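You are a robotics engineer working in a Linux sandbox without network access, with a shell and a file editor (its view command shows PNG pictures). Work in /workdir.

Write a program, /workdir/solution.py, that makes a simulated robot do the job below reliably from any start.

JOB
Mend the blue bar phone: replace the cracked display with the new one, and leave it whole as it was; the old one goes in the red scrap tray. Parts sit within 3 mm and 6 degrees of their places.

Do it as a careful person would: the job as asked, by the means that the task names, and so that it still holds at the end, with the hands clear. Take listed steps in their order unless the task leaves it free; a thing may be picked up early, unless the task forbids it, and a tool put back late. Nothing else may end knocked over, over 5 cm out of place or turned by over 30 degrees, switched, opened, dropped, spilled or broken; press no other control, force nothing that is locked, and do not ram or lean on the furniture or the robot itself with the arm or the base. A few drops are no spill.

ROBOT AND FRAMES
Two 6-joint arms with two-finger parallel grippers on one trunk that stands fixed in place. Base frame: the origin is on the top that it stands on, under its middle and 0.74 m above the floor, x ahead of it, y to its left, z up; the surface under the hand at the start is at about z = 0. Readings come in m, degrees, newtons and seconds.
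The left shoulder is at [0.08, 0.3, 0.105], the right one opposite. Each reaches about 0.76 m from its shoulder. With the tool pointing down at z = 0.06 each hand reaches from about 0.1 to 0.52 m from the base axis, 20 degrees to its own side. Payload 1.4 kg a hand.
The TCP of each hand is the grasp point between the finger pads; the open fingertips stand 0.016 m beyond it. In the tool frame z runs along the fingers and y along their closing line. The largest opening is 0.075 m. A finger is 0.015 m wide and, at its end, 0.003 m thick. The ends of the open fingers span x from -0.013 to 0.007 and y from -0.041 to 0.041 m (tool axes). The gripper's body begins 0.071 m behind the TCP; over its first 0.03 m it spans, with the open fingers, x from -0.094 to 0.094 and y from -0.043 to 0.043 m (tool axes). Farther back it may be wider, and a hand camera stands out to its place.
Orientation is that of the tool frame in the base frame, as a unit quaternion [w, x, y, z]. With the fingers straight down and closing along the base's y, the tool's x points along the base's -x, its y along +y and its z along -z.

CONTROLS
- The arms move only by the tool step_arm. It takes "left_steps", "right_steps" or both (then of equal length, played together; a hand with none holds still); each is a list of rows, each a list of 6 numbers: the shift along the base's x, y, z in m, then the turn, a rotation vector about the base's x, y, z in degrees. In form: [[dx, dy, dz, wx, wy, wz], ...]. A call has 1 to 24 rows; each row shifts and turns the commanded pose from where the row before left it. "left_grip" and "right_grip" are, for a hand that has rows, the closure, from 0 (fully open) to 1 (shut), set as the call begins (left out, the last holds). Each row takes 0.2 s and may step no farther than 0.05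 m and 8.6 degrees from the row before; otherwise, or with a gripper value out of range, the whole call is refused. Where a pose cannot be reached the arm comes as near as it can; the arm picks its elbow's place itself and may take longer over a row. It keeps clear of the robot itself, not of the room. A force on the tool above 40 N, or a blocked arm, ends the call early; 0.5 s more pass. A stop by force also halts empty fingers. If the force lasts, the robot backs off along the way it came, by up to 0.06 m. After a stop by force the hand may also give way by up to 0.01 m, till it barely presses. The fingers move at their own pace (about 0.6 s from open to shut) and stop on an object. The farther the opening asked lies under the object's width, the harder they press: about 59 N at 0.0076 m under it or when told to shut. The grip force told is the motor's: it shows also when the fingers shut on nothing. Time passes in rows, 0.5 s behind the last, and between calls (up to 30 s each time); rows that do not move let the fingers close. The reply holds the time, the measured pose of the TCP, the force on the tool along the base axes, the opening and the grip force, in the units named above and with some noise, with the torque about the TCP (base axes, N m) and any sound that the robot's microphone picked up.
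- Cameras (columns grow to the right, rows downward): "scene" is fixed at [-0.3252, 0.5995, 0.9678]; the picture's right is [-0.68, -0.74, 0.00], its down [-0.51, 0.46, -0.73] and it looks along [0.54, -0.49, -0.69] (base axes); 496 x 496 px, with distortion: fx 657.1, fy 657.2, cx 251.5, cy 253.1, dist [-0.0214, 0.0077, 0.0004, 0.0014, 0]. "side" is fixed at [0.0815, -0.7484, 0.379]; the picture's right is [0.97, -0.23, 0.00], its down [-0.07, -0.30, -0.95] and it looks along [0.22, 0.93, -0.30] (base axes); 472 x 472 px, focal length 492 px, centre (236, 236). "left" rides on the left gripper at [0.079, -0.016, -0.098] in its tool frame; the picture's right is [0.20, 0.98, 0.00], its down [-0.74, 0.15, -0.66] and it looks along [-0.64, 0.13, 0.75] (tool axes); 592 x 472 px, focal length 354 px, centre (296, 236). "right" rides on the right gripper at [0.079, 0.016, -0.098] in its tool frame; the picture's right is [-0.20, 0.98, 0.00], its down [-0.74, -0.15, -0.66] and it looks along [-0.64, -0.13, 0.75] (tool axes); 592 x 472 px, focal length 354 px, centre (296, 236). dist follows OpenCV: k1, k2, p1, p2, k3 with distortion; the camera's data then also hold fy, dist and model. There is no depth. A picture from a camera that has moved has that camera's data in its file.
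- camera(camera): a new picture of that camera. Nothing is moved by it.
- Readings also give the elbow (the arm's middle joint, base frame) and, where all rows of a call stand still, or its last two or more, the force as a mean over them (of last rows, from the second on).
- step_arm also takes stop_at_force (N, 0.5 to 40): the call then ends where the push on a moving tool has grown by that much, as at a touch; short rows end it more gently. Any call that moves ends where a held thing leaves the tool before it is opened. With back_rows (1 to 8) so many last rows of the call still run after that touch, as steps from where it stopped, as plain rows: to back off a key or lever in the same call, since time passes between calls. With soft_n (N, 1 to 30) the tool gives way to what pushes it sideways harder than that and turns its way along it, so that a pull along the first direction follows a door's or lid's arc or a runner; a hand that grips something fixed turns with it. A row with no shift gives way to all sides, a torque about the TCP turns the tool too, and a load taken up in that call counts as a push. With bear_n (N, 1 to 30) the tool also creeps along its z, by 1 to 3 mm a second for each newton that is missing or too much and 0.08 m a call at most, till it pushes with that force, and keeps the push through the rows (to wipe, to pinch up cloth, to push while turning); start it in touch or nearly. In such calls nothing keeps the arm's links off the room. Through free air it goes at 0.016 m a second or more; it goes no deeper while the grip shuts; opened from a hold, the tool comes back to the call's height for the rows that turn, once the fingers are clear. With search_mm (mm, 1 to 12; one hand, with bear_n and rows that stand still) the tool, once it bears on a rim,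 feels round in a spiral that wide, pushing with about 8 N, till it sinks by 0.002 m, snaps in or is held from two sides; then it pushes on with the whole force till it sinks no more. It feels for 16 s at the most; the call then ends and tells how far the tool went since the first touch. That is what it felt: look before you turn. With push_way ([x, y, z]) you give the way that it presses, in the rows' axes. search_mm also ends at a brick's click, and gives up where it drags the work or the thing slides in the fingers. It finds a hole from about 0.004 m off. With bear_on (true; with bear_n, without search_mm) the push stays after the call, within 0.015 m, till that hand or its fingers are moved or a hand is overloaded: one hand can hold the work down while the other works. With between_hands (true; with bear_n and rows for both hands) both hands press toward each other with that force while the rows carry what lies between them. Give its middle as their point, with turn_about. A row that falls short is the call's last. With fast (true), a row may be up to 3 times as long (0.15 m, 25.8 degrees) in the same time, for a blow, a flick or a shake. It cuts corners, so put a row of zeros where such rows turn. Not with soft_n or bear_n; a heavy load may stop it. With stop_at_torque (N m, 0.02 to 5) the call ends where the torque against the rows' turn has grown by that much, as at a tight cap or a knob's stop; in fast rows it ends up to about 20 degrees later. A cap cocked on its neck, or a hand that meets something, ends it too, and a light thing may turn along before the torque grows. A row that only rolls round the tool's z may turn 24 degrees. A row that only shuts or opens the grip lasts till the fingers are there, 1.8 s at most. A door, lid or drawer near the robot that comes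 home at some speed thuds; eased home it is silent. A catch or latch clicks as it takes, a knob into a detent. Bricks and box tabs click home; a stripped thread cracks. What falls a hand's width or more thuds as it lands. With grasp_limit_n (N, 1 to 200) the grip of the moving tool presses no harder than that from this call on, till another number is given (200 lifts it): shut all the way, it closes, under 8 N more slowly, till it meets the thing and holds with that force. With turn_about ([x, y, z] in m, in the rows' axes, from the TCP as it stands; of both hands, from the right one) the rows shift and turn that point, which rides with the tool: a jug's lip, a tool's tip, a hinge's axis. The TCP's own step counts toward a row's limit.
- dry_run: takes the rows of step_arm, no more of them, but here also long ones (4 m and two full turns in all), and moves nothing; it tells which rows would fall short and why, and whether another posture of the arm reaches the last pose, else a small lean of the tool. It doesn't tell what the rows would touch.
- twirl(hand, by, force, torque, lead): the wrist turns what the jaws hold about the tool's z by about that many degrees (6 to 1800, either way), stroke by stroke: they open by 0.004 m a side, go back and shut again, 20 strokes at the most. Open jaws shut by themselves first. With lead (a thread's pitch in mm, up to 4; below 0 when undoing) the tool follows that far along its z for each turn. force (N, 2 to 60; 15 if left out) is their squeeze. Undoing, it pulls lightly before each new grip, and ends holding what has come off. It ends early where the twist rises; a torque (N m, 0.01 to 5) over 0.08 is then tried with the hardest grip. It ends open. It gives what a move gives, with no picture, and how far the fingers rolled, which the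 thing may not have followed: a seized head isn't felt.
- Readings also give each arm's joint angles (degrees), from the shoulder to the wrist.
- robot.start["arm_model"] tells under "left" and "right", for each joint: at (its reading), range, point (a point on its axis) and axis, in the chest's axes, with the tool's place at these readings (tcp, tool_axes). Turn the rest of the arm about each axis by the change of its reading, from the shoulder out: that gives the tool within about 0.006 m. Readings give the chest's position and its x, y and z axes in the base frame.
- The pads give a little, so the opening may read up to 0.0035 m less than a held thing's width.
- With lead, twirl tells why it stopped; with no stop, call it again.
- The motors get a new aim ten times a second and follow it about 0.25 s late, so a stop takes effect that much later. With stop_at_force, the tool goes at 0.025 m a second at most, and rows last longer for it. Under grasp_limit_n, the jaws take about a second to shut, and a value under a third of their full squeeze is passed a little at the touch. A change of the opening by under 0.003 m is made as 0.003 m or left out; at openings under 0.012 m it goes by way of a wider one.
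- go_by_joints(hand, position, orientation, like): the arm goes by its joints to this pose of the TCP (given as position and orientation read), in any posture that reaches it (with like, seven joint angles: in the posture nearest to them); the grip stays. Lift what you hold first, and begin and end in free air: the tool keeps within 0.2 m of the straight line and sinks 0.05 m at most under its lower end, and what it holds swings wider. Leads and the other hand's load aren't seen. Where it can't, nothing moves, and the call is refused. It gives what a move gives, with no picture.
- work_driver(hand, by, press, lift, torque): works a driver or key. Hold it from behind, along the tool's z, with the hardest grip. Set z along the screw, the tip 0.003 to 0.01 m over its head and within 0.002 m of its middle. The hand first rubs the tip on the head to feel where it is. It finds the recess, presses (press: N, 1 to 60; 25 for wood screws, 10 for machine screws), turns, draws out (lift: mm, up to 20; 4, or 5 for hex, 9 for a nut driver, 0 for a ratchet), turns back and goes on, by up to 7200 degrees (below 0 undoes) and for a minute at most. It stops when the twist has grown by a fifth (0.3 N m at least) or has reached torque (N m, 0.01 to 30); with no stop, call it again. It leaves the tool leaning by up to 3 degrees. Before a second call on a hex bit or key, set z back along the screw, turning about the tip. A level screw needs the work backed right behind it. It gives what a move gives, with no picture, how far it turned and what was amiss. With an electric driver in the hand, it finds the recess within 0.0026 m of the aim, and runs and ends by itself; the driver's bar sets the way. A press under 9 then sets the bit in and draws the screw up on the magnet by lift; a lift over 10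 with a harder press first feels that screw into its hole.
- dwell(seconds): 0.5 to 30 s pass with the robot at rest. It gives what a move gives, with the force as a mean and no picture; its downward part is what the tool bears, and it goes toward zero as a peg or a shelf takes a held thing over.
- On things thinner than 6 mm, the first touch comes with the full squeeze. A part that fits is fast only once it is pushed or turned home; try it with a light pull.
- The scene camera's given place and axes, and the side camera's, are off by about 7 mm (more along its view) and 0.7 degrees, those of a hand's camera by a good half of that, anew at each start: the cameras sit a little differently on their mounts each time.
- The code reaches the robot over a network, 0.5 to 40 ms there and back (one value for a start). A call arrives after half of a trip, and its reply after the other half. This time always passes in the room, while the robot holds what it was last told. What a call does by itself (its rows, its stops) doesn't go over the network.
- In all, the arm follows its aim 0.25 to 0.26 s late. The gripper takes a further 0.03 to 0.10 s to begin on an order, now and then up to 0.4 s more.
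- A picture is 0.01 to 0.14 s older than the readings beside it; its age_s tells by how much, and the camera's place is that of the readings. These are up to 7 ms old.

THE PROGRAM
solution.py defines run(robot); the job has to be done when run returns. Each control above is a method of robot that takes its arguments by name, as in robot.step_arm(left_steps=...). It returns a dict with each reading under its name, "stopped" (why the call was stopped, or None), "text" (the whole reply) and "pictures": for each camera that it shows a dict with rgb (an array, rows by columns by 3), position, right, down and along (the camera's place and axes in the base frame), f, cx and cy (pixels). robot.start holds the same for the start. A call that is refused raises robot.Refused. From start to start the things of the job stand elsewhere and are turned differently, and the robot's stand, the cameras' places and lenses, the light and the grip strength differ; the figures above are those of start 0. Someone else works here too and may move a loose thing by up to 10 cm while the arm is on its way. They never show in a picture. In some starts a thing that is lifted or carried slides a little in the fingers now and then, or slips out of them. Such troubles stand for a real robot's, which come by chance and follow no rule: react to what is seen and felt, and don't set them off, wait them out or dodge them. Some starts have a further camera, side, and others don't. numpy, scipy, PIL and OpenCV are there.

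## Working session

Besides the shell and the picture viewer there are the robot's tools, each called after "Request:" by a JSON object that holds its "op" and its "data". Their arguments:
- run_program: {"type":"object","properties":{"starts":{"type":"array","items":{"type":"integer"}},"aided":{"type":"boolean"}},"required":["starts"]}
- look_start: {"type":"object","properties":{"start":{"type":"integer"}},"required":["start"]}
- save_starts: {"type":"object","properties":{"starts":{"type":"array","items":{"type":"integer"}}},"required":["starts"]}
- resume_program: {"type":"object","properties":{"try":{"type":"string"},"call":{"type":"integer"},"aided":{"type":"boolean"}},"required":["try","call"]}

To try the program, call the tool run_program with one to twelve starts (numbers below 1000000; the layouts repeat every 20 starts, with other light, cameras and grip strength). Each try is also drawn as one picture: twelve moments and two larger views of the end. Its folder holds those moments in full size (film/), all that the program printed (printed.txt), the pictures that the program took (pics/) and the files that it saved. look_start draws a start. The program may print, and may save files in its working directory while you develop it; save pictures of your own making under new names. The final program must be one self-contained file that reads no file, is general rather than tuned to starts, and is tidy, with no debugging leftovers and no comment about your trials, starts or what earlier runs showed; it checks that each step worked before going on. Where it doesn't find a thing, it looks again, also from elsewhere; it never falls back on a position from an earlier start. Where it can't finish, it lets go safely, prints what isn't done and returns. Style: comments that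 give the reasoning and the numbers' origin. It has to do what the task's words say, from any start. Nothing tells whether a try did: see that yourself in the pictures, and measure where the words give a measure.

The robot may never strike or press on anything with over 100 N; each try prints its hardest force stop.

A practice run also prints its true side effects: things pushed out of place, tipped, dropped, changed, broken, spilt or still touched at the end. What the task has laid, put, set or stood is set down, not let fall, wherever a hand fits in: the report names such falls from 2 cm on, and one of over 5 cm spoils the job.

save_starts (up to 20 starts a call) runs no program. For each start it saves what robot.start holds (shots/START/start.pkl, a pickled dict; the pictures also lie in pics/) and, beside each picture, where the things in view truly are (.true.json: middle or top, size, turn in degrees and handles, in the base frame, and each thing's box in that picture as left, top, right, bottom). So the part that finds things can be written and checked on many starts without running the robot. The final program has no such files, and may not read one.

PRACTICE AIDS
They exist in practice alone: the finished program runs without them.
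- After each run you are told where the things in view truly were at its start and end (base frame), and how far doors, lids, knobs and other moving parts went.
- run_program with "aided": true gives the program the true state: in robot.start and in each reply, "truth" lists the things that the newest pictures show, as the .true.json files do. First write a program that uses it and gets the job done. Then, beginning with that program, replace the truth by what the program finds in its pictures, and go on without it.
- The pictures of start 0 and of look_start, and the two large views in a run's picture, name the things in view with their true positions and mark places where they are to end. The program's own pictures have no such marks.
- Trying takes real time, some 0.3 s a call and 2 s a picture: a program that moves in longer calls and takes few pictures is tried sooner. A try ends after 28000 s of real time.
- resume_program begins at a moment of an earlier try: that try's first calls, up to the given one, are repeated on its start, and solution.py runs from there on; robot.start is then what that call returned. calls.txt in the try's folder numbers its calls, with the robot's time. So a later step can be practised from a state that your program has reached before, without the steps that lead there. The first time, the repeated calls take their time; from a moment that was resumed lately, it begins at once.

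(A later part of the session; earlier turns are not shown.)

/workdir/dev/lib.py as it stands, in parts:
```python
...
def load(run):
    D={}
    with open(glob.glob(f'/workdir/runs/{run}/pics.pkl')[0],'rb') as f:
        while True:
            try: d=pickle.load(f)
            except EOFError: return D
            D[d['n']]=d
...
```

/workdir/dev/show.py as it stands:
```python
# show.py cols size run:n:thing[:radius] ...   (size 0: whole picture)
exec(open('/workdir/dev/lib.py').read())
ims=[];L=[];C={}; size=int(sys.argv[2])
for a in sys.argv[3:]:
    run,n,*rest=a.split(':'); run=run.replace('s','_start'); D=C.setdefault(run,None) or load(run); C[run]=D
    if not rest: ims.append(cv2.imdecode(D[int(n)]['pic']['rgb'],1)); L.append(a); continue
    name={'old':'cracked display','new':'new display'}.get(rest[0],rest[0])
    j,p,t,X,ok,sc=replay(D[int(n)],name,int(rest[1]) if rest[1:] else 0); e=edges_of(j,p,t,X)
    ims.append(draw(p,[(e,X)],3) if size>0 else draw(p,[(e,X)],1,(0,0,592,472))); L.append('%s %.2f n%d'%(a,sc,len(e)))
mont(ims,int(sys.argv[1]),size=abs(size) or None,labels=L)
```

Request:
{"op": "run_program", "data": {"starts": [1,2,3,4,5,7,13,15,16,17], "aided": true}}

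```text
start 1: the program ran to its end; ended at 178 s after 84 calls; force stops 0; side effects: none; picture: runs/018_start1/film.png
truly, at the start (base frame, m): new display middle [0.304, 0.087, 0.003], turned 87.0 degrees; call key strip middle [0.35, -0.08, 0.026], turned -90.0 degrees; number keypad middle [0.32, -0.08, 0.026], turned -90.0 degrees; rear housing middle [0.356, -0.08, 0.014], turned -90.0 degrees; steel inner frame middle [0.356, -0.08, 0.02], turned -90.0 degrees; blue front cover middle [0.356, -0.08, 0.023], turned -90.0 degrees; cracked display middle [0.38, -0.08, 0.019], turned -90.0 degrees; scrap tray top [0.235, 0.214, 0.004], turned -122.0 degrees; red scrap tray middle [0.235, 0.214, 0.01], turned -122.0 degrees; gold phone body middle [0.296, -0.48, 0.004], turned -90.0 degrees; red pressure plate middle [0.451, -0.52, 0.017], turned 0.0 degrees; screen press leaflet middle [0.619, -0.495, 0.133], turned -90.0 degrees; new white screen middle [0.296, -0.57, 0.015], turned -90.0 degrees; screen rest middle [0.296, -0.57, 0.007], turned -90.0 degrees; bar phone leaflet middle [0.619, -0.019, 0.133], turned -91.0 degrees
truly, at the end (base frame, m): new display middle [0.304, 0.087, 0.003], turned 87.0 degrees; call key strip middle [0.275, 0.02, 0.01], turned -90.0 degrees; number keypad middle [0.246, 0.02, 0.01], turned -90.0 degrees; rear housing middle [0.356, -0.08, 0.014], turned -90.0 degrees; steel inner frame middle [0.281, 0.02, 0.004], turned -90.0 degrees; blue front cover middle [0.322, -0.185, 0.006], turned -90.0 degrees; cracked display middle [0.38, -0.08, 0.019], turned -90.0 degrees; scrap tray top [0.235, 0.214, 0.004], turned -122.0 degrees; gold phone body middle [0.296, -0.48, 0.004], turned -90.0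 degrees; new white screen middle [0.296, -0.57, 0.015], turned -90.0 degrees; red scrap tray middle [0.235, 0.214, 0.01], turned -122.0 degrees; screen rest middle [0.296, -0.57, 0.007], turned -90.0 degrees; red pressure plate middle [0.451, -0.52, 0.017], turned 0.0 degrees; screen press leaflet middle [0.619, -0.495, 0.133], turned -90.0 degrees
not done: the hands cannot bring the cracked display to the tray
calls 84 pics 30 clock 178 cpu 35 real 306

start 2: the program ran to its end; ended at 725 s after 418 calls; force stops 0; side effects: none; picture: runs/018_start2/film.png
truly, at the start (base frame, m): new display middle [0.46, -0.168, 0.003], turned -133.0 degrees; call key strip middle [0.3, -0.13, 0.026], turned -90.0 degrees; number keypad middle [0.27, -0.13, 0.026], turned -90.0 degrees; rear housing middle [0.306, -0.13, 0.014], turned -90.0 degrees; steel inner frame middle [0.306, -0.13, 0.02], turned -90.0 degrees; blue front cover middle [0.306, -0.13, 0.023], turned -90.0 degrees; cracked display middle [0.33, -0.13, 0.019], turned -90.0 degrees; scrap tray top [0.221, 0.041, 0.004], turned 144.0 degrees; bar phone leaflet middle [0.561, 0.095, 0.133], turned -92.0 degrees; red pressure plate middle [0.401, -0.57, 0.017], turned 0.0 degrees; screen press leaflet middle [0.569, -0.545, 0.133], turned -90.0 degrees; gold phone body middle [0.246, -0.53, 0.004], turned -90.0 degrees; red scrap tray middle [0.221, 0.041, 0.01], turned 144.0 degrees; new white screen middle [0.246, -0.62, 0.015], turned -90.0 degrees; screen rest middle [0.246, -0.62, 0.007], turned -90.0 degrees
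truly, at the end (base frame, m): new display middle [0.33, -0.13, 0.019], turned -90.0 degrees; call key strip middle [0.3, -0.13, 0.026], turned -90.0 degrees; number keypad middle [0.27, -0.13, 0.026], turned -90.0 degrees; rear housing middle [0.306, -0.13, 0.014], turned -90.0 degrees; steel inner frame middle [0.306, -0.13, 0.02], turned -90.0 degrees; blue front cover middle [0.306, -0.13, 0.023], turned -90.0 degrees; cracked display middle [0.223, 0.044, 0.007], turned -36.0 degrees; scrap tray top [0.221, 0.041, 0.004], turned 144.0 degrees; gold phone body middle [0.246, -0.53, 0.004], turned -90.0 degrees; new white screen middle [0.246, -0.62, 0.015], turned -90.0 degrees; screen rest middle [0.246, -0.62, 0.007], turned -90.0 degrees; red pressure plate middle [0.401, -0.57, 0.017], turned 0.0 degrees; red scrap tray middle [0.221, 0.041, 0.01], turned 144.0 degrees; screen press leaflet middle [0.569, -0.545, 0.133], turned -90.0 degrees
trying again: the new display does not go in
trying again: the new display does not go in
trying again: the new display does not go in
done
calls 418 pics 115 clock 725 cpu 107 real 1055

start 3: the program ran to its end; ended at 526 s after 270 calls; force stops 0; side effects: none; picture: runs/018_start3/film.png
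truly, at the start (base frame, m): new display middle [0.35, -0.199, 0.003], turned 95.0 degrees; call key strip middle [0.35, -0.08, 0.026], turned -90.0 degrees; number keypad middle [0.32, -0.08, 0.026], turned -90.0 degrees; rear housing middle [0.356, -0.08, 0.014], turned -90.0 degrees; steel inner frame middle [0.356, -0.08, 0.02], turned -90.0 degrees; blue front cover middle [0.356, -0.08, 0.023], turned -90.0 degrees; cracked display middle [0.38, -0.08, 0.019], turned -90.0 degrees; scrap tray top [0.231, 0.332, 0.004], turned -65.0 degrees; red scrap tray middle [0.231, 0.332, 0.01], turned -65.0 degrees; gold phone body middle [0.296, -0.48, 0.004], turned -90.0 degrees; red pressure plate middle [0.451, -0.52, 0.017], turned 0.0 degrees; bar phone leaflet middle [0.581, 0.095, 0.133], turned -89.0 degrees; screen press leaflet middle [0.619, -0.495, 0.133], turned -90.0 degrees; new white screen middle [0.296, -0.57, 0.015], turned -90.0 degrees; screen rest middle [0.296, -0.57, 0.007], turned -90.0 degrees
truly, at the end (base frame, m): new display middle [0.38, -0.08, 0.019], turned -90.0 degrees; call key strip middle [0.35, -0.08, 0.026], turned -90.0 degrees; number keypad middle [0.32, -0.08, 0.026], turned -90.0 degrees; rear housing middle [0.356, -0.08, 0.014], turned -90.0 degrees; steel inner frame middle [0.356, -0.08, 0.02], turned -90.0 degrees; blue front cover middle [0.356, -0.08, 0.023], turned -90.0 degrees; cracked display middle [0.23, 0.333, 0.007], turned 25.0 degrees; scrap tray top [0.231, 0.332, 0.004], turned -65.0 degrees; red scrap tray middle [0.231, 0.332, 0.01], turned -65.0 degrees; gold phone body middle [0.296, -0.48, 0.004], turned -90.0 degrees; new white screen middle [0.296, -0.57, 0.015], turned -90.0 degrees;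 screen rest middle [0.296, -0.57, 0.007], turned -90.0 degrees; red pressure plate middle [0.451, -0.52, 0.017], turned 0.0 degrees; screen press leaflet middle [0.619, -0.495, 0.133], turned -90.0 degrees
done
calls 270 pics 80 clock 526 cpu 79 real 738

start 4: the program ran to its end; ended at 532 s after 284 calls; force stops 0; side effects: none; picture: runs/018_start4/film.png
truly, at the start (base frame, m): new display middle [0.2, -0.056, 0.003], turned -127.0 degrees; call key strip middle [0.3, -0.13, 0.026], turned -90.0 degrees; number keypad middle [0.27, -0.13, 0.026], turned -90.0 degrees; rear housing middle [0.306, -0.13, 0.014], turned -90.0 degrees; steel inner frame middle [0.306, -0.13, 0.02], turned -90.0 degrees; blue front cover middle [0.306, -0.13, 0.023], turned -90.0 degrees; cracked display middle [0.33, -0.13, 0.019], turned -90.0 degrees; scrap tray top [0.266, 0.245, 0.004], turned -73.0 degrees; red scrap tray middle [0.266, 0.245, 0.01], turned -73.0 degrees; bar phone leaflet middle [0.442, 0.13, 0.133], turned -93.0 degrees; red pressure plate middle [0.401, -0.57, 0.017], turned 0.0 degrees; screen press leaflet middle [0.569, -0.545, 0.133], turned -90.0 degrees; gold phone body middle [0.246, -0.53, 0.004], turned -90.0 degrees; new white screen middle [0.246, -0.62, 0.015], turned -90.0 degrees
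truly, at the end (base frame, m): new display middle [0.33, -0.13, 0.019], turned -90.0 degrees; call key strip middle [0.3, -0.13, 0.026], turned -90.0 degrees; number keypad middle [0.27, -0.13, 0.026], turned -90.0 degrees; rear housing middle [0.306, -0.13, 0.014], turned -90.0 degrees; steel inner frame middle [0.306, -0.13, 0.02], turned -90.0 degrees; blue front cover middle [0.306, -0.13, 0.023], turned -90.0 degrees; cracked display middle [0.267, 0.245, 0.007], turned 77.0 degrees; scrap tray top [0.266, 0.245, 0.004], turned -73.0 degrees; gold phone body middle [0.246, -0.53, 0.004], turned -90.0 degrees; red scrap tray middle [0.266, 0.245, 0.01], turned -73.0 degrees; new white screen middle [0.246, -0.62, 0.015], turned -90.0 degrees; screen rest middle [0.246, -0.62, 0.007], turned -90.0 degrees; red pressure plate middle [0.401, -0.57, 0.017], turned 0.0 degrees; bar phone leaflet middle [0.449, 0.141, 0.133], turned -92.0 degrees; screen press leaflet middle [0.569, -0.545, 0.133], turned -90.0 degrees
done
calls 284 pics 84 clock 532 cpu 82 real 755

start 5: the program ran to its end; ended at 536 s after 273 calls; force stops 0; side effects: none; picture: runs/018_start5/film.png
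truly, at the start (base frame, m): new display middle [0.081, 0.061, 0.003], turned 125.0 degrees; call key strip middle [0.25, -0.08, 0.026], turned -90.0 degrees; number keypad middle [0.22, -0.08, 0.026], turned -90.0 degrees; rear housing middle [0.256, -0.08, 0.014], turned -90.0 degrees; steel inner frame middle [0.256, -0.08, 0.02], turned -90.0 degrees; blue front cover middle [0.256, -0.08, 0.023], turned -90.0 degrees; cracked display middle [0.28, -0.08, 0.019], turned -90.0 degrees; scrap tray top [0.263, 0.144, 0.004], turned -118.0 degrees; red scrap tray middle [0.263, 0.144, 0.01], turned -118.0 degrees; gold phone body middle [0.196, -0.48, 0.004], turned -90.0 degrees; red pressure plate middle [0.351, -0.52, 0.017], turned 0.0 degrees; screen press leaflet middle [0.519, -0.495, 0.133], turned -90.0 degrees; new white screen middle [0.196, -0.57, 0.015], turned -90.0 degrees; screen rest middle [0.196, -0.57, 0.007], turned -90.0 degrees; bar phone leaflet middle [0.483, -0.025, 0.133], turned -97.0 degrees
truly, at the end (base frame, m): new display middle [0.281, -0.08, 0.019], turned -90.0 degrees; earpiece middle [0.308, -0.081, 0.025], turned -90.0 degrees; call key strip middle [0.25, -0.08, 0.026], turned -90.0 degrees; number keypad middle [0.22, -0.08, 0.026], turned -90.0 degrees; rear housing middle [0.256, -0.08, 0.014], turned -90.0 degrees; steel inner frame middle [0.256, -0.08, 0.02], turned -90.0 degrees; blue front cover middle [0.256, -0.08, 0.023], turned -90.0 degrees; cracked display middle [0.264, 0.144, 0.007], turned -118.0 degrees; scrap tray top [0.263, 0.144, 0.004], turned -118.0 degrees; gold phone body middle [0.196, -0.48, 0.004], turned -90.0 degrees; new white screen middle [0.196, -0.57, 0.015], turned -90.0 degrees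; screen rest middle [0.196, -0.57, 0.007], turned -90.0 degrees; red pressure plate middle [0.351, -0.52, 0.017], turned 0.0 degrees; red scrap tray middle [0.263, 0.144, 0.01], turned -118.0 degrees; screen press leaflet middle [0.519, -0.495, 0.133], turned -90.0 degrees
done
calls 273 pics 82 clock 536 cpu 77 real 750

start 7: the program ran to its end; ended at 565 s after 219 calls; force stops 0; side effects: none; picture: runs/018_start7/film.png
truly, at the start (base frame, m): new display middle [0.257, 0.337, 0.003], turned -13.0 degrees; call key strip middle [0.25, 0.12, 0.026], turned -90.0 degrees; number keypad middle [0.22, 0.12, 0.026], turned -90.0 degrees; rear housing middle [0.256, 0.12, 0.014], turned -90.0 degrees; steel inner frame middle [0.256, 0.12, 0.02], turned -90.0 degrees; blue front cover middle [0.256, 0.12, 0.023], turned -90.0 degrees; cracked display middle [0.28, 0.12, 0.019], turned -90.0 degrees; scrap tray top [0.077, 0.494, 0.004], turned -85.0 degrees; screen press leaflet middle [0.519, -0.295, 0.133], turned -90.0 degrees; bar phone leaflet middle [0.495, 0.365, 0.133], turned -88.0 degrees; red pressure plate middle [0.351, -0.32, 0.017], turned 0.0 degrees; gold phone body middle [0.196, -0.28, 0.004], turned -90.0 degrees; new white screen middle [0.196, -0.37, 0.015], turned -90.0 degrees; screen rest middle [0.196, -0.37, 0.007], turned -90.0 degrees; red scrap tray middle [0.077, 0.494, 0.01], turned -85.0 degrees
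truly, at the end (base frame, m): new display middle [0.257, 0.337, 0.003], turned -13.0 degrees; earpiece middle [0.274, 0.012, 0.009], turned -90.0 degrees; call key strip middle [0.216, 0.012, 0.01], turned -90.0 degrees; number keypad middle [0.186, 0.012, 0.01], turned -90.0 degrees; rear housing middle [0.256, 0.12, 0.014], turned -90.0 degrees; steel inner frame middle [0.222, 0.012, 0.004], turned -90.0 degrees; blue front cover middle [0.255, 0.236, 0.006], turned -90.0 degrees; cracked display middle [0.254, -0.15, 0.019], turned -133.0 degrees; scrap tray top [0.077, 0.494, 0.004], turned -85.0 degrees; new white screen middle [0.196, -0.37, 0.015], turned -90.0 degrees; screen rest middle [0.196, -0.37, 0.007], turned -90.0 degrees; gold phone body middle [0.196, -0.28, 0.004], turned -90.0 degrees; red scrap tray middle [0.077, 0.494, 0.01], turned -85.0 degrees; red pressure plate middle [0.351, -0.32, 0.017], turned 0.0 degrees; bar phone leaflet middle [0.495, 0.365, 0.133], turned -88.0 degrees; screen press leaflet middle [0.519, -0.295, 0.133], turned -90.0 degrees
trying again: the right arm fell short
trying again: the right arm fell short
trying again: the right arm fell short
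trying again: the right arm fell short
trying again: the right arm fell short
trying again: the right arm fell short
trying again: the right arm fell short
trying again: the right arm fell short
trying again: the right arm fell short
trying again: the right arm fell short
trying again: the right arm fell short
trying again: the right arm fell short
trying again: the right arm fell short
trying again: the right arm fell short
trying again: the right arm fell short
trying again: the right arm fell short
trying again: the right arm fell short
trying again: the right arm fell short
trying again: the right arm fell short
trying again: the right arm fell short
trying again: the right arm fell short
trying again: the right arm fell short
trying again: the right arm fell short
trying again: the right arm fell short
trying again: the right arm fell short
trying again: the right arm fell short
trying again: the right arm fell short
trying again: the right arm fell short
trying again: the right arm fell short
trying again: the right arm fell short
trying again: the right arm fell short
trying again: the right arm fell short
trying again: the right arm fell short
trying again: the right arm fell short
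trying again: the right arm fell short
trying again: the right arm fell short
trying again: the right arm fell short
trying again: the right arm fell short
trying again: the right arm fell short
trying again: the right arm fell short
trying again: the right arm fell short
trying again: the fingers missed the cracked display
trying again: the fingers missed the cracked display
trying again: the fingers missed the cracked display
not done: too many steps went wrong
File "solution.py", line 1148, in run
    try: _run(_Robot(robot))
         ~~~~^^^^^^^^^^^^^^^
  File "solution.py", line 1069, in run
    job.withdraw()
    ~~~~~~~~~~~~^^
  File "solution.py", line 1059, in withdraw
    self.park(arm)
    ~~~~~~~~~^^^^^
  File "solution.py", line 1122, in g
    r = f(*a, **k)
  File "solution.py", line 693, in park
    self.route(arm, self.stance(arm, *PARKED), CRUISE)
    ~~~~~~~~~~^^^^^^^^^^^^^^^^^^^^^^^^^^^^^^^^^^^^^^^^
  File "solution.py", line 686, in route
    raise Mishap(f'the {arm.side} arm fell short')
<run_path>.Mishap: the right arm fell short

calls 219 pics 60 clock 565 cpu 202 real 882

start 13: the program ran to its end; ended at 237 s after 107 calls; force stops 0; side effects: none; picture: runs/018_start13/film.png
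truly, at the start (base frame, m): new display middle [0.303, -0.039, 0.003], turned -69.0 degrees; call key strip middle [0.3, -0.13, 0.026], turned -90.0 degrees; number keypad middle [0.27, -0.13, 0.026], turned -90.0 degrees; rear housing middle [0.306, -0.13, 0.014], turned -90.0 degrees; steel inner frame middle [0.306, -0.13, 0.02], turned -90.0 degrees; blue front cover middle [0.306, -0.13, 0.023], turned -90.0 degrees; cracked display middle [0.33, -0.13, 0.019], turned -90.0 degrees; bar phone leaflet middle [0.526, -0.099, 0.133], turned -94.0 degrees; red scrap tray middle [0.163, 0.239, 0.01], turned -87.0 degrees; red pressure plate middle [0.401, -0.57, 0.017], turned 0.0 degrees; screen press leaflet middle [0.569, -0.545, 0.133], turned -90.0 degrees; gold phone body middle [0.246, -0.53, 0.004], turned -90.0 degrees; new white screen middle [0.246, -0.62, 0.015], turned -90.0 degrees
truly, at the end (base frame, m): new display middle [0.303, -0.039, 0.003], turned -69.0 degrees; earpiece middle [0.239, 0.002, 0.009], turned -55.0 degrees; call key strip middle [0.229, -0.007, 0.01], turned -53.0 degrees; number keypad middle [0.205, -0.025, 0.01], turned -53.0 degrees; rear housing middle [0.306, -0.13, 0.014], turned -90.0 degrees; steel inner frame middle [0.234, -0.003, 0.004], turned -53.0 degrees; blue front cover middle [0.25, -0.232, 0.006], turned -90.0 degrees; cracked display middle [0.33, -0.13, 0.019], turned -90.0 degrees; gold phone body middle [0.246, -0.53, 0.004], turned -90.0 degrees; red scrap tray middle [0.163, 0.239, 0.01], turned -87.0 degrees; new white screen middle [0.246, -0.62, 0.015], turned -90.0 degrees; screen rest middle [0.246, -0.62, 0.007], turned -90.0 degrees; red pressure plate middle [0.401, -0.57, 0.017], turned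 0.0 degrees; screen press leaflet middle [0.569, -0.545, 0.133], turned -90.0 degrees; bar phone leaflet middle [0.526, -0.099, 0.133], turned -94.0 degrees
trying again: the right arm: stopped in row 7 (right hand): the held thing left the tool; the commanded pose is now the measured one
trying again: the frame has moved
not done: the hands cannot bring the cracked display to the tray
calls 107 pics 37 clock 237 cpu 50 real 369

start 15: the program ran to its end; ended at 808 s after 475 calls; force stops 0; side effects: none; picture: runs/018_start15/film.png
truly, at the start (base frame, m): new display middle [0.509, -0.154, 0.003], turned 74.0 degrees; call key strip middle [0.35, -0.08, 0.026], turned -90.0 degrees; number keypad middle [0.32, -0.08, 0.026], turned -90.0 degrees; rear housing middle [0.356, -0.08, 0.014], turned -90.0 degrees; steel inner frame middle [0.356, -0.08, 0.02], turned -90.0 degrees; blue front cover middle [0.356, -0.08, 0.023], turned -90.0 degrees; cracked display middle [0.38, -0.08, 0.019], turned -90.0 degrees; scrap tray top [0.249, 0.031, 0.004], turned -95.0 degrees; bar phone leaflet middle [0.555, 0.161, 0.133], turned -88.0 degrees; gold phone body middle [0.296, -0.48, 0.004], turned -90.0 degrees; red pressure plate middle [0.451, -0.52, 0.017], turned 0.0 degrees; screen press leaflet middle [0.619, -0.495, 0.133], turned -90.0 degrees; new white screen middle [0.296, -0.57, 0.015], turned -90.0 degrees; screen rest middle [0.296, -0.57, 0.007], turned -90.0 degrees; red scrap tray middle [0.249, 0.031, 0.01], turned -95.0 degrees
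truly, at the end (base frame, m): new display middle [0.38, -0.08, 0.019], turned -90.0 degrees; earpiece middle [0.408, -0.081, 0.025], turned -90.0 degrees; call key strip middle [0.35, -0.08, 0.026], turned -90.0 degrees; number keypad middle [0.32, -0.08, 0.026], turned -90.0 degrees; rear housing middle [0.356, -0.08, 0.014], turned -90.0 degrees; steel inner frame middle [0.356, -0.08, 0.02], turned -90.0 degrees; blue front cover middle [0.356, -0.08, 0.023], turned -90.0 degrees; cracked display middle [0.25, 0.031, 0.007], turned -5.0 degrees; scrap tray top [0.249, 0.031, 0.004], turned -95.0 degrees; gold phone body middle [0.296, -0.48, 0.004], turned -90.0 degrees; new white screen middle [0.296, -0.57, 0.015], turned -90.0 degrees; screen rest middle [0.296, -0.57, 0.007], turned -90.0 degrees; red pressure plate middle [0.451, -0.52, 0.017], turned 0.0 degrees; red scrap tray middle [0.249, 0.031, 0.01], turned -95.0 degrees; screen press leaflet middle [0.619, -0.495, 0.133], turned -90.0 degrees; bar phone leaflet middle [0.555, 0.161, 0.133], turned -88.0 degrees
trying again: the tray is not where it was
trying again: the tray has moved
trying again: the tray has moved
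trying again: the tray has moved
trying again: the tray has moved
trying again: the new display does not go in
trying again: the new display does not go in
trying again: the new display does not go in
done
calls 475 pics 131 clock 808 cpu 86 real 1115

start 16: the program ran to its end; ended at 417 s after 215 calls; force stops 0; side effects: none; picture: runs/018_start16/film.png
truly, at the start (base frame, m): new display middle [0.111, -0.118, 0.003], turned -17.0 degrees; call key strip middle [0.2, -0.03, 0.026], turned -90.0 degrees; number keypad middle [0.17, -0.03, 0.026], turned -90.0 degrees; rear housing middle [0.206, -0.03, 0.014], turned -90.0 degrees; steel inner frame middle [0.206, -0.03, 0.02], turned -90.0 degrees; blue front cover middle [0.206, -0.03, 0.023], turned -90.0 degrees; cracked display middle [0.23, -0.03, 0.019], turned -90.0 degrees; scrap tray top [0.192, 0.153, 0.004], turned 160.0 degrees; red scrap tray middle [0.192, 0.153, 0.01], turned 160.0 degrees; red pressure plate middle [0.301, -0.47, 0.017], turned 0.0 degrees; screen press leaflet middle [0.469, -0.445, 0.133], turned -90.0 degrees; gold phone body middle [0.146, -0.43, 0.004], turned -90.0 degrees; bar phone leaflet middle [0.415, 0.032, 0.133], turned -81.0 degrees; new white screen middle [0.146, -0.52, 0.015], turned -90.0 degrees; screen rest middle [0.146, -0.52, 0.007], turned -90.0 degrees
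truly, at the end (base frame, m): new display middle [0.23, -0.03, 0.019], turned -90.0 degrees; earpiece middle [0.258, -0.029, 0.025], turned -90.0 degrees; call key strip middle [0.2, -0.03, 0.026], turned -90.0 degrees; number keypad middle [0.17, -0.03, 0.026], turned -90.0 degrees; rear housing middle [0.206, -0.03, 0.014], turned -90.0 degrees; steel inner frame middle [0.206, -0.03, 0.02], turned -90.0 degrees; blue front cover middle [0.206, -0.03, 0.023], turned -90.0 degrees; cracked display middle [0.193, 0.152, 0.007], turned -140.0 degrees; scrap tray top [0.192, 0.153, 0.004], turned 160.0 degrees; gold phone body middle [0.146, -0.43, 0.004], turned -90.0 degrees; new white screen middle [0.146, -0.52, 0.015], turned -90.0 degrees; red pressure plate middle [0.301, -0.47, 0.017], turned 0.0 degrees; screen rest middle [0.146, -0.52, 0.007], turned -90.0 degrees; red scrap tray middle [0.192, 0.153, 0.01], turned 160.0 degrees; screen press leaflet middle [0.469, -0.445, 0.133], turned -90.0 degrees; bar phone leaflet middle [0.415, 0.032, 0.133], turned -81.0 degrees
done
calls 215 pics 65 clock 417 cpu 55 real 610

start 17: the program ran to its end; ended at 463 s after 243 calls; force stops 0; side effects: none; picture: runs/018_start17/film.png
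truly, at the start (base frame, m): new display middle [0.209, 0.382, 0.003], turned -102.0 degrees; earpiece middle [0.408, 0.22, 0.025], turned -90.0 degrees; call key strip middle [0.35, 0.22, 0.026], turned -90.0 degrees; number keypad middle [0.32, 0.22, 0.026], turned -90.0 degrees; rear housing middle [0.356, 0.22, 0.014], turned -90.0 degrees; steel inner frame middle [0.356, 0.22, 0.02], turned -90.0 degrees; blue front cover middle [0.356, 0.22, 0.023], turned -90.0 degrees; cracked display middle [0.38, 0.22, 0.019], turned -90.0 degrees; scrap tray top [0.185, 0.592, 0.004], turned -71.0 degrees; red pressure plate middle [0.451, -0.22, 0.017], turned 0.0 degrees; new white screen middle [0.296, -0.27, 0.015], turned -90.0 degrees; screen rest middle [0.296, -0.27, 0.007], turned -90.0 degrees; gold phone body middle [0.296, -0.18, 0.004], turned -90.0 degrees; bar phone leaflet middle [0.542, 0.478, 0.133], turned -90.0 degrees; screen press leaflet middle [0.619, -0.195, 0.133], turned -90.0 degrees; red scrap tray middle [0.185, 0.592, 0.01], turned -71.0 degrees
truly, at the end (base frame, m): new display middle [0.38, 0.22, 0.019], turned -90.0 degrees; earpiece middle [0.408, 0.22, 0.025], turned -90.0 degrees; call key strip middle [0.35, 0.221, 0.026], turned -90.0 degrees; number keypad middle [0.32, 0.221, 0.026], turned -90.0 degrees; rear housing middle [0.356, 0.22, 0.014], turned -90.0 degrees; steel inner frame middle [0.356, 0.22, 0.02], turned -90.0 degrees; blue front cover middle [0.356, 0.22, 0.023], turned -91.0 degrees; cracked display middle [0.181, 0.601, 0.007], turned -11.0 degrees; scrap tray top [0.186, 0.592, 0.004], turned -71.0 degrees; new white screen middle [0.296, -0.27, 0.015], turned -90.0 degrees; screen rest middle [0.296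, -0.27, 0.007], turned -90.0 degrees; red scrap tray middle [0.186, 0.592, 0.01], turned -71.0 degrees; gold phone body middle [0.296, -0.18, 0.004], turned -90.0 degrees; red pressure plate middle [0.451, -0.22, 0.017], turned 0.0 degrees; bar phone leaflet middle [0.542, 0.478, 0.133], turned -90.0 degrees
done
calls 243 pics 75 clock 463 cpu 85 real 710
```

```bash
cd /workdir
f(){ grep -v "see .* ok \(0.[89]\|1.0\)\|settled" runs/018_start$1/log.txt | cut -c1-${2:-170}; }; f 7 | sed -n '17,200p' | uniq -f2 | head -48; echo; f 13 | tail -22
```

```text
  42   101 park  left
  46   120    #18 see tray NO 0.60/0.28/17 (242 134 0.0 y-178 t0.0) derr [0.0 0.0 0.0 0.0 0.0 0.0] true(77 494 0 y5 t0)
  46   120 park  right
  50   134    #19 see tray NO 0.11/0.04/17 (242 134 0.0 y-178 t0.0) derr [0.0 0.0 0.0 0.0 0.0 0.0] true(77 494 0 y5 t0)
  50   134 inspect  tray 45.0 2.0
  50   134 park  left
  53   144    plan left grasp(-0 0 20.5 y0 t0.0) -> table (259 233 0.0 y0 t0.0)
  53   144 pick  left cover (-0 0 20.5 y0 t0.0)
  53   144 park  right
  57   156    grip [70.1] -> 70.1 at (237 143 90.6 y-0 t0.2)
  67   175    grip [0.0 45.0] -> 55.4 at (262 121 36.2 y0 t0.2)
  68   176    !! None ['heard: pop']
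  69   176    plan left grasp(0 -0 19.9 y0 t0.4) -> table (259 233 0.0 y0 t0.0)
  69   176 lay  left cover table (259 233 0.0 y0 t0.0)
  71   181    #27 see cover ok 0.76/0.45/25 in hand [-0.2 0.2 -19.9 0.3 -0.5 -0.3]
  74   187    touch_down lag 4.2 f [0.2 0.0 4.4]
  76   190    grip [64.4] -> 64.3 at (260 233 19.3 y0 t0.3)
  79   192    plan left grasp(-10 0 18.3 y0 t0.0) -> table (229 17 0.0 y0 t0.0)
  79   192 pick  left frame (-10 0 18.3 y0 t0.0)
  81   199    grip [65.3] -> 64.3 at (229 144 88.9 y0 t0.2)
  87   209    grip [0.0 45.0] -> 50.2 at (252 122 33.9 y0 t0.2)
  88   211    !! None ['heard: pop']
  89   211    plan left grasp(-10 -0 17.6 y-0 t0.1) -> table (229 17 0.0 y0 t0.0)
  89   211 lay  left frame table (229 17 0.0 y0 t0.0)
  94   221    touch_down lag 6.8 f [1.1 0.2 4.7]
  96   224    grip [59.2] -> 59.4 at (221 14 19.8 y0 t0.6)
  99   227    plan right grasp(-0 -3 19.5 y90 t10.0) -> tray (349 -336 4.0 y-89 t0.0)
  99   227 pick  right cracked display (-0 -3 19.5 y90 t10.0)
  99   227 park  left
 104   246    grip [57.9] -> 57.9 at (271 83 91.8 y90 t10.0)
 114   265    grip [0.0 22.0] -> 43.0 at (286 120 35.9 y90 t10.2)
 116   267    plan right grasp(0 -1 19.1 y90 t10.6) -> tray (349 -336 4.0 y-89 t0.0)
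 116   267 lay  right cracked display tray (349 -336 4.0 y-89 t0.0)
 118   274    !! None ["right hand out of reach, approached as far as the arm can: row 1 (row 1: the arm would meet the robot's body; short by 0.016 m and 5.0 degrees)"]
 118   274 MISHAP the right arm fell short
 118   274    plan right grasp(0 -1 19.1 y90 t10.6) -> tray (349 -336 4.0 y-119 t0.0)
 118   274 lay  right cracked display tray (349 -336 4.0 y-119 t0.0)
 119   274    !! None ["right hand out of reach, approached as far as the arm can: row 2 (row 2: the arm would meet the robot's body; short by 0.011 m and 2.0 degrees)"]
 119   274 MISHAP the right arm fell short
 119   274    plan right grasp(0 -1 19.1 y90 t10.6) -> tray (349 -336 4.0 y-59 t0.0)
 119   274 lay  right cracked display tray (349 -336 4.0 y-59 t0.0)
 120   275    !! None ["right hand out of reach, approached as far as the arm can: row 2 (row 2: the arm would meet the robot's body; short by 0.011 m and 2.0 degrees)"]
 120   275 MISHAP the right arm fell short
 120   275    plan right grasp(0 -1 19.1 y90 t10.6) -> tray (349 -336 4.0 y-149 t0.0)
 120   275 lay  right cracked display tray (349 -336 4.0 y-149 t0.0)
 121   276    !! None ["right hand out of reach, approached as far as the arm can: row 2 (row 2: the arm would meet the robot's body; short by 0.011 m and 2.0 degrees)"]
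 121   276 MISHAP the right arm fell short
 121   276    plan right grasp(0 -1 19.1 y90 t10.6) -> tray (349 -336 4.0 y-29 t0.0)

  73   156    plan right grasp(-9 0 17.4 y-0 t0.1) -> table (232 5 0.0 y31 t0.0)
  73   156 lay  right frame table (232 5 0.0 y31 t0.0)
  74   160    !! stopped in row 7 (right hand): the held thing left the tool; the commanded pose is now the measured one []
  74   160 MISHAP the right arm: stopped in row 7 (right hand): the held thing left the tool; the commanded pose is now the measured one
  74   160 inspect  frame 140.0 3.0
  74   160 park  right
  79   174    #30 see phone NO 0.58/0.42/25 (303 -129 0.0 y1 t0.0) derr [0.0 0.0 0.0 0.0 0.0 0.0] true(306 -130 8 y0 t0)
  79   174    plan right grasp(-10 0 18.3 y0 t0.0) -> table (226 -1 0.0 y36 t0.0)
  79   174 pick  right frame (-10 0 18.3 y0 t0.0)
  79   174 park  left
  84   194    grip [65.3] -> 65.0 at (185 -172 87.1 y4 t15.8)
  85   194 MISHAP the frame has moved
  85   194    plan right grasp(-10 0 18.3 y0 t0.0) -> table (226 -1 0.0 y37 t0.0)
  85   194 pick  right frame (-10 0 18.3 y0 t0.0)
  87   199    grip [65.3] -> 65.0 at (197 -153 86.5 y7 t17.0)
  93   210    grip [0.0 45.0] -> 50.3 at (233 -132 31.6 y7 t16.4)
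  95   212    #35 see frame ok 0.79/0.60/25 in hand [10.8 -0.1 -18.0 -0.1 -0.1 0.2]
  95   212    plan right grasp(-11 0 18.0 y-0 t0.1) -> table (229 -1 0.0 y37 t0.0)
  95   212 lay  right frame table (229 -1 0.0 y37 t0.0)
 100   223    touch_down lag 6.2 f [-0.1 0.1 2.5]
 102   226    grip [59.3] -> 59.3 at (221 -7 19.8 y37 t0.2)
 105   228 park  right
```

```bash
cd /workdir; awk '/insert .* new display/{f=1} f' runs/018_start2/log.txt | grep "misfit\|insert\|touch\|plan" | cut -c11-100 | paste - - | head -22;  awk '/insert .* new display/{f=1} f' runs/018_start15/log.txt | grep "misfit\|insert" | cut -c11-100 | head -16; for s in 3 4 5 16 17; do echo == $s; grep "misfit\|insert" runs/018_start$s/log.txt | cut -c12-100 | awk '/insert/{n=0;printf "\n%s:",$3;next} {n++; if(n>2) {sub(/ *misfit/,""); printf "%s",$0}}'; done
```

```text
 insert  right new display	    misfit [0.55 2.55 9.52 0.11 -0.03 0.37]
    misfit [-1.07 -0.17 5.59 0.02 -0.05 -0.21]	    touch_down lag 5.7 f [0.1 0.6 4.2]
    misfit [-0.06 -0.09 1.01 -0.68 -0.24 0.11]	    touch_down lag 6.0 f [0.7 1.5 5.5]
    misfit [-0.03 -0.88 0.87 0.30 0.08 0.24]	    touch_down lag 6.8 f [0.1 0.6 3.4]
    misfit [0.09 0.55 1.94 1.51 0.25 -0.42]	    touch_down lag 6.2 f [0.6 0.6 4.1]
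    misfit [-0.15 -0.34 1.18 0.30 -0.34 -0.04]	    touch_down lag 7.7 f [1.2 0.9 6.3]
    misfit [0.14 -0.38 1.07 0.11 -0.13 0.02]	    touch_down lag 6.7 f [-0.3 0.3 3.0]
    misfit [0.53 -0.17 1.31 0.51 -0.23 -0.03]	    touch_down lag 7.3 f [1.1 -0.1 5.6]
    misfit [0.70 1.82 2.54 0.44 0.01 -0.06]	    touch_down lag 6.9 f [-0.8 -1.0 3.0]
    misfit [-0.63 0.09 1.34 1.43 -0.28 -0.10]	    touch_down lag 7.7 f [0.6 1.1 4.3]
    misfit [-0.30 -1.45 2.85 -1.36 -0.04 -0.06]	    touch_down lag 8.6 f [0.5 1.8 6.0]
    misfit [0.26 2.36 2.00 2.13 -0.08 0.39]	    touch_down lag 6.7 f [0.8 0.3 3.8]
    misfit [0.34 -0.46 1.28 0.07 -0.16 -0.14]	    touch_down lag 6.2 f [0.8 1.2 4.3]
    misfit [0.38 -0.35 1.23 0.15 -0.25 0.01]	    plan right grasp(0 1 19.8 y90 t3.6) -> phone (334 -127 16.3 y-0 t0.0)
 insert  right new display	    misfit [0.29 -0.42 8.34 -0.15 0.05 -0.09]
    misfit [-0.49 -0.19 7.23 -0.26 0.07 -0.23]	    touch_down lag 6.0 f [-0.6 0.9 3.7]
    misfit [-0.62 -1.89 3.70 -2.02 -0.24 -0.13]	    touch_down lag 9.5 f [-0.9 0.9 5.6]
    misfit [0.90 3.38 2.32 1.63 -0.27 -0.01]	    touch_down lag 6.6 f [0.6 0.9 4.1]
    misfit [0.03 -1.14 2.06 -0.48 0.19 -0.04]	    touch_down lag 7.1 f [-0.6 0.7 3.3]
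    misfit [-0.16 -1.04 2.42 -0.52 -0.30 0.01]	    touch_down lag 8.3 f [0.6 0.6 5.5]
    misfit [1.46 2.05 2.57 0.82 -0.41 -0.07]	    touch_down lag 6.5 f [0.9 0.8 3.3]
    misfit [0.04 -0.70 1.68 -0.15 0.22 0.25]	    touch_down lag 6.7 f [1.6 1.0 5.2]
 insert  right new display
    misfit [-0.49 -2.16 19.99 0.23 -0.13 0.11]
    misfit [-0.32 -1.29 5.05 -0.88 0.33 -0.08]
    misfit [-0.05 -0.12 1.28 -0.08 -0.24 0.05]
    misfit [0.78 0.39 1.48 -0.02 -0.30 -0.13]
    misfit [0.11 -0.04 1.11 -0.07 -0.32 -0.12]
    misfit [0.46 0.02 1.06 0.01 -0.49 -0.06]
    misfit [0.43 -0.57 1.07 0.64 -0.44 0.08]
    misfit [-0.35 -1.48 1.98 -0.67 0.02 0.09]
    misfit [0.50 1.64 1.95 0.83 -0.31 -0.02]
    misfit [-0.64 -0.05 1.13 1.04 -0.26 0.14]
    misfit [-0.54 -1.11 2.36 -2.07 0.21 0.01]
    misfit [0.05 1.81 1.92 2.21 -0.57 -0.04]
    misfit [0.51 0.74 2.34 0.53 -0.30 -0.10]
    misfit [-0.44 -0.16 1.00 -0.42 -0.38 -0.18]
 insert  right new display
== 3

new: [0.49 -0.62 0.99 0.02 -0.45 -0.02] [0.44 -0.03 1.08 -0.11 -0.39 -0.17] [-0.69 0.11 1.11 -0.03 -0.25 0.17] [0.13 0.21 1.36 -0.18 -0.12 0.27] [-0.14 -0.21 1.51 -0.05 -0.53 -0.29] [-0.06 -0.04 1.14 -0.29 -0.31 0.20] [-0.41 0.08 0.72 -0.34 -0.33 -0.01] [-0.38 0.18 0.40 0.13 -0.51 0.08]
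frame: [0.22 -0.16 1.46 0.63 -0.36 0.05] [-0.32 0.03 0.29 -0.89 0.54 0.01]
cover: [0.10 0.73 7.15 0.77 0.19 0.08] [-0.02 0.18 1.82 -0.03 -0.12 0.04] [-0.72 -0.18 0.82 0.56 -0.28 0.04]== 4

new: [0.69 0.11 1.56 0.32 0.05 -0.09] [0.50 1.17 2.20 0.49 -0.04 -0.16] [-0.46 -0.08 0.85 -0.64 -0.13 0.23] [-0.53 -0.46 0.96 -0.23 -0.30 0.30] [0.17 -0.91 1.02 0.72 -0.39 -0.08] [0.38 -0.27 0.94 -0.42 0.19 -0.29] [-0.39 -0.51 0.81 -0.29 -0.15 0.05] [-0.59 0.04 0.96 -0.03 -0.05 0.10] [0.44 0.12 1.38 0.63 -0.15 0.30] [0.44 -0.36 0.90 -0.26 -0.34 -0.27] [0.37 0.89 1.96 0.74 -0.28 0.22] [-0.35 -0.24 0.68 -0.33 -0.16 -0.25] [-0.42 -0.38 0.82 -0.18 -0.14 -0.17]
frame: [-0.09 0.23 1.87 0.43 -0.25 0.01] [-0.27 -0.08 0.76 0.73 0.18 0.01]
cover: [-0.10 0.26 1.99 -0.02 -0.17 0.07] [-0.28 0.07 0.65 0.99 -0.02 -0.03]== 5

new: [0.04 -0.12 0.45 -0.04 0.14 -0.15] [0.46 -0.33 -0.12 -0.62 0.02 -0.37]
frame: [0.21 -0.48 0.87 0.20 -0.41 -0.24] [-0.45 0.19 0.69 1.29 0.46 -0.27]
cover: [0.25 -0.26 6.29 0.40 0.37 -0.08] [-0.19 2.05 6.92 0.16 0.27 -0.20] [0.31 0.78 6.82 0.18 -0.19 0.52] [0.78 -0.61 5.98 1.47 0.27 -0.02] [-0.22 1.30 6.62 -0.15 0.20 -0.03] [0.87 -0.18 6.15 0.89 0.16 -0.05] [-1.62 0.79 6.64 0.08 0.12 0.04] [-0.38 -1.44 5.86 0.47 0.38 0.40] [-0.08 0.64 1.41 0.31 0.23 -0.36] [-0.90 0.12 0.88 -1.21 0.06 -0.23]== 16

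new: [0.27 0.50 0.26 0.32 -0.30 0.13] [0.13 0.39 0.20 -0.34 0.03 0.16]
frame: [-0.10 0.44 0.44 -0.11 -0.61 -0.10] [0.13 0.06 -0.29 -0.89 -0.44 0.07]
cover: [-0.39 0.80 6.66 0.19 0.81 0.03] [-0.41 -0.03 1.90 0.60 -0.05 -0.06] [-0.10 -0.32 0.75 0.13 0.34 -0.09]== 17

new: [2.32 -0.64 0.76 -0.08 -1.72 0.26] [-1.42 0.18 1.34 -1.05 0.76 -0.58] [-1.65 -0.15 2.42 0.03 1.44 0.53] [0.27 0.28 1.31 -0.45 -0.67 0.01] [-1.15 -0.22 2.48 -0.18 0.58 0.13] [0.98 -1.94 2.64 0.71 0.16 0.14] [-0.31 0.56 2.44 -0.91 0.87 -0.89] [0.93 0.56 1.82 -0.73 -0.68 0.11] [0.22 0.71 0.56 0.20 -0.42 0.48] [0.71 0.47 -0.41 -0.78 -0.63 -0.04]
frame: [0.00 -0.18 0.87 -0.31 0.01 -0.13] [0.12 -0.16 -0.23 0.32 0.62 -0.23]
cover: [0.87 0.44 6.27 -0.13 0.32 0.25] [-0.19 -0.68 1.62 -0.38 0.32 -0.45] [-1.00 -0.34 0.87 0.64 0.04 -0.54]
```

```bash
cd /workdir/dev; cat > moved.py <<'E'
# when did things move (aided runs)
exec(open('/workdir/dev/lib.py').read())
for run in sys.argv[1:]:
    D=load(run); last={}
    for n,d in D.items():
        for k,t in d['truth'].items():
            if any(w in k for w in('leaflet','tray','pressure','gold','white','rest')):
                c=np.array(t['centre'])*1e3
                if k in last and norm(c-last[k])>1.5: print(run,n,k,last[k],c,d['side'],d['read'][:3,3] if 'read' in d else '')
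                last[k]=c
E
python3 moved.py 018_start{1,2,3,4,5,7,13,15,16,17}; grep -n "identify\|inspect" ../runs/018_start4/log.txt | head; awk '/insert .* cover/{f=1} f' ../runs/018_start5/log.txt | grep -v "see cover" | cut -c12-130 | sed 's/true.*//; s/(2[0-9 -]* 0.0 y.*t0.0)//' | paste - - - - | sed -n 2,11p;  python3 show.py 4 -400 018s13:29 018s13:30 018s13:32:frame 018s13:37:frame 018s7:20:tray:45 $(grep "see tray" ../runs/018_start15/log.txt | sed -n '2p;4p;5p' | sed 's/.*#\([0-9]*\) .*/018s15:\1:tray:130/')
```

```text
018_start2 40 bar phone leaflet [561.  95. 133.] [573.  97. 133.] right [ 463.4 -166.    36.9]
018_start2 41 bar phone leaflet [573.  97. 133.] [576.  97. 133.] right [ 462.3 -166.3   25.5]
018_start4 20 bar phone leaflet [442. 130. 133.] [445. 134. 133.] right [ 306.4 -129.6   54.4]
018_start4 21 bar phone leaflet [445. 134. 133.] [446. 136. 133.] right [ 307.  -127.6   35.1]
018_start4 35 bar phone leaflet [447. 138. 133.] [448. 140. 133.] right [ 332.  -125.5   35.3]
10:  35    63 identify   phone
11:  35    63 inspect  phone 0.0 2.0
13:  37    79 identify   new display
14:  37    79 inspect  new display 45.0 2.0
17:  41    98 identify   tray
18:  41    98 inspect  tray 45.0 2.0
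   #72 see phone ok 0.93/0.70/25  derr [0.1 -0.7 -0.2 -0.0 0.0 0.1] 	   misfit [0.15 -0.57 11.05 -0.00 -0.29 0.15]	   settled [-0.2 -0.2 0.1 -0.2 0.1 0.1]	   touch_down lag 10.9 f [1.8 -1.6 7.1]
   #73 see phone ok 0.90/0.67/25  derr [0.4 -0.7 0.4 0.1 0.2 -0.3] 	   misfit [0.25 -0.26 6.29 0.40 0.37 -0.08]	   settled [-0.9 0.2 -0.4 -0.1 0.4 -0.2]	   touch_down lag 11.6 f [1.9 1.6 8.1]
   #74 see phone ok 0.93/0.74/25  derr [-0.4 0.2 0.3 -0.0 -0.1 -0.1] 	   misfit [-0.19 2.05 6.92 0.16 0.27 -0.20]	   settled [-0.4 -0.0 -1.1 -0.0 0.5 -0.0]	   touch_down lag 11.9 f [2.3 1.6 9.7]
   #75 see phone ok 0.90/0.69/25  derr [-0.5 0.7 -0.1 -0.2 -0.1 0.3] 	   misfit [0.31 0.78 6.82 0.18 -0.19 0.52]	   settled [-0.4 0.4 -0.7 0.0 0.0 0.2]	   touch_down lag 10.9 f [1.7 0.5 7.1]
   #76 see phone ok 0.91/0.70/25  derr [0.5 -0.7 0.1 0.3 0.1 -0.3] 	   misfit [0.78 -0.61 5.98 1.47 0.27 -0.02]	   settled [-0.9 0.2 -0.2 0.0 -0.0 -0.0]	   touch_down lag 11.8 f [2.0 0.7 8.7]
   #77 see phone ok 0.90/0.70/25  derr [-0.3 0.3 -0.2 -0.1 -0.2 0.1] 	   misfit [-0.22 1.30 6.62 -0.15 0.20 -0.03]	   settled [-1.1 -0.8 -1.7 -0.2 0.4 -0.0]	   touch_down lag 10.6 f [1.1 -0.2 7.8]
   #78 see phone ok 0.91/0.70/25  derr [0.5 -0.5 0.5 0.2 0.1 -0.1] 	   misfit [0.87 -0.18 6.15 0.89 0.16 -0.05]	   settled [-1.2 0.7 -0.1 0.1 0.4 0.1]	   touch_down lag 11.9 f [0.2 1.5 9.6]
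   #79 see phone ok 0.93/0.69/25  derr [-0.7 0.8 -0.1 -0.1 -0.1 0.0] 	   misfit [-1.62 0.79 6.64 0.08 0.12 0.04]	   settled [-0.7 0.4 -0.7 -0.1 0.2 0.2]	   touch_down lag 11.1 f [0.8 0.4 7.8]
   #80 see phone ok 0.92/0.69/25  derr [0.6 -0.5 -0.1 0.1 0.1 0.1] 	   misfit [-0.38 -1.44 5.86 0.47 0.38 0.40]	   settled [-0.4 1.0 -0.3 0.2 0.3 0.1]	   touch_down lag 6.2 f [1.3 1.6 6.4]
   #81 see phone ok 0.89/0.67/25  derr [-0.0 0.3 0.0 -0.1 -0.1 -0.2] 	   misfit [-0.08 0.64 1.41 0.31 0.23 -0.36]	   !! None ['heard: snap']	   grip [64.4] -> 64.4 at (257 -82 36.0 y1 t2.3)
```

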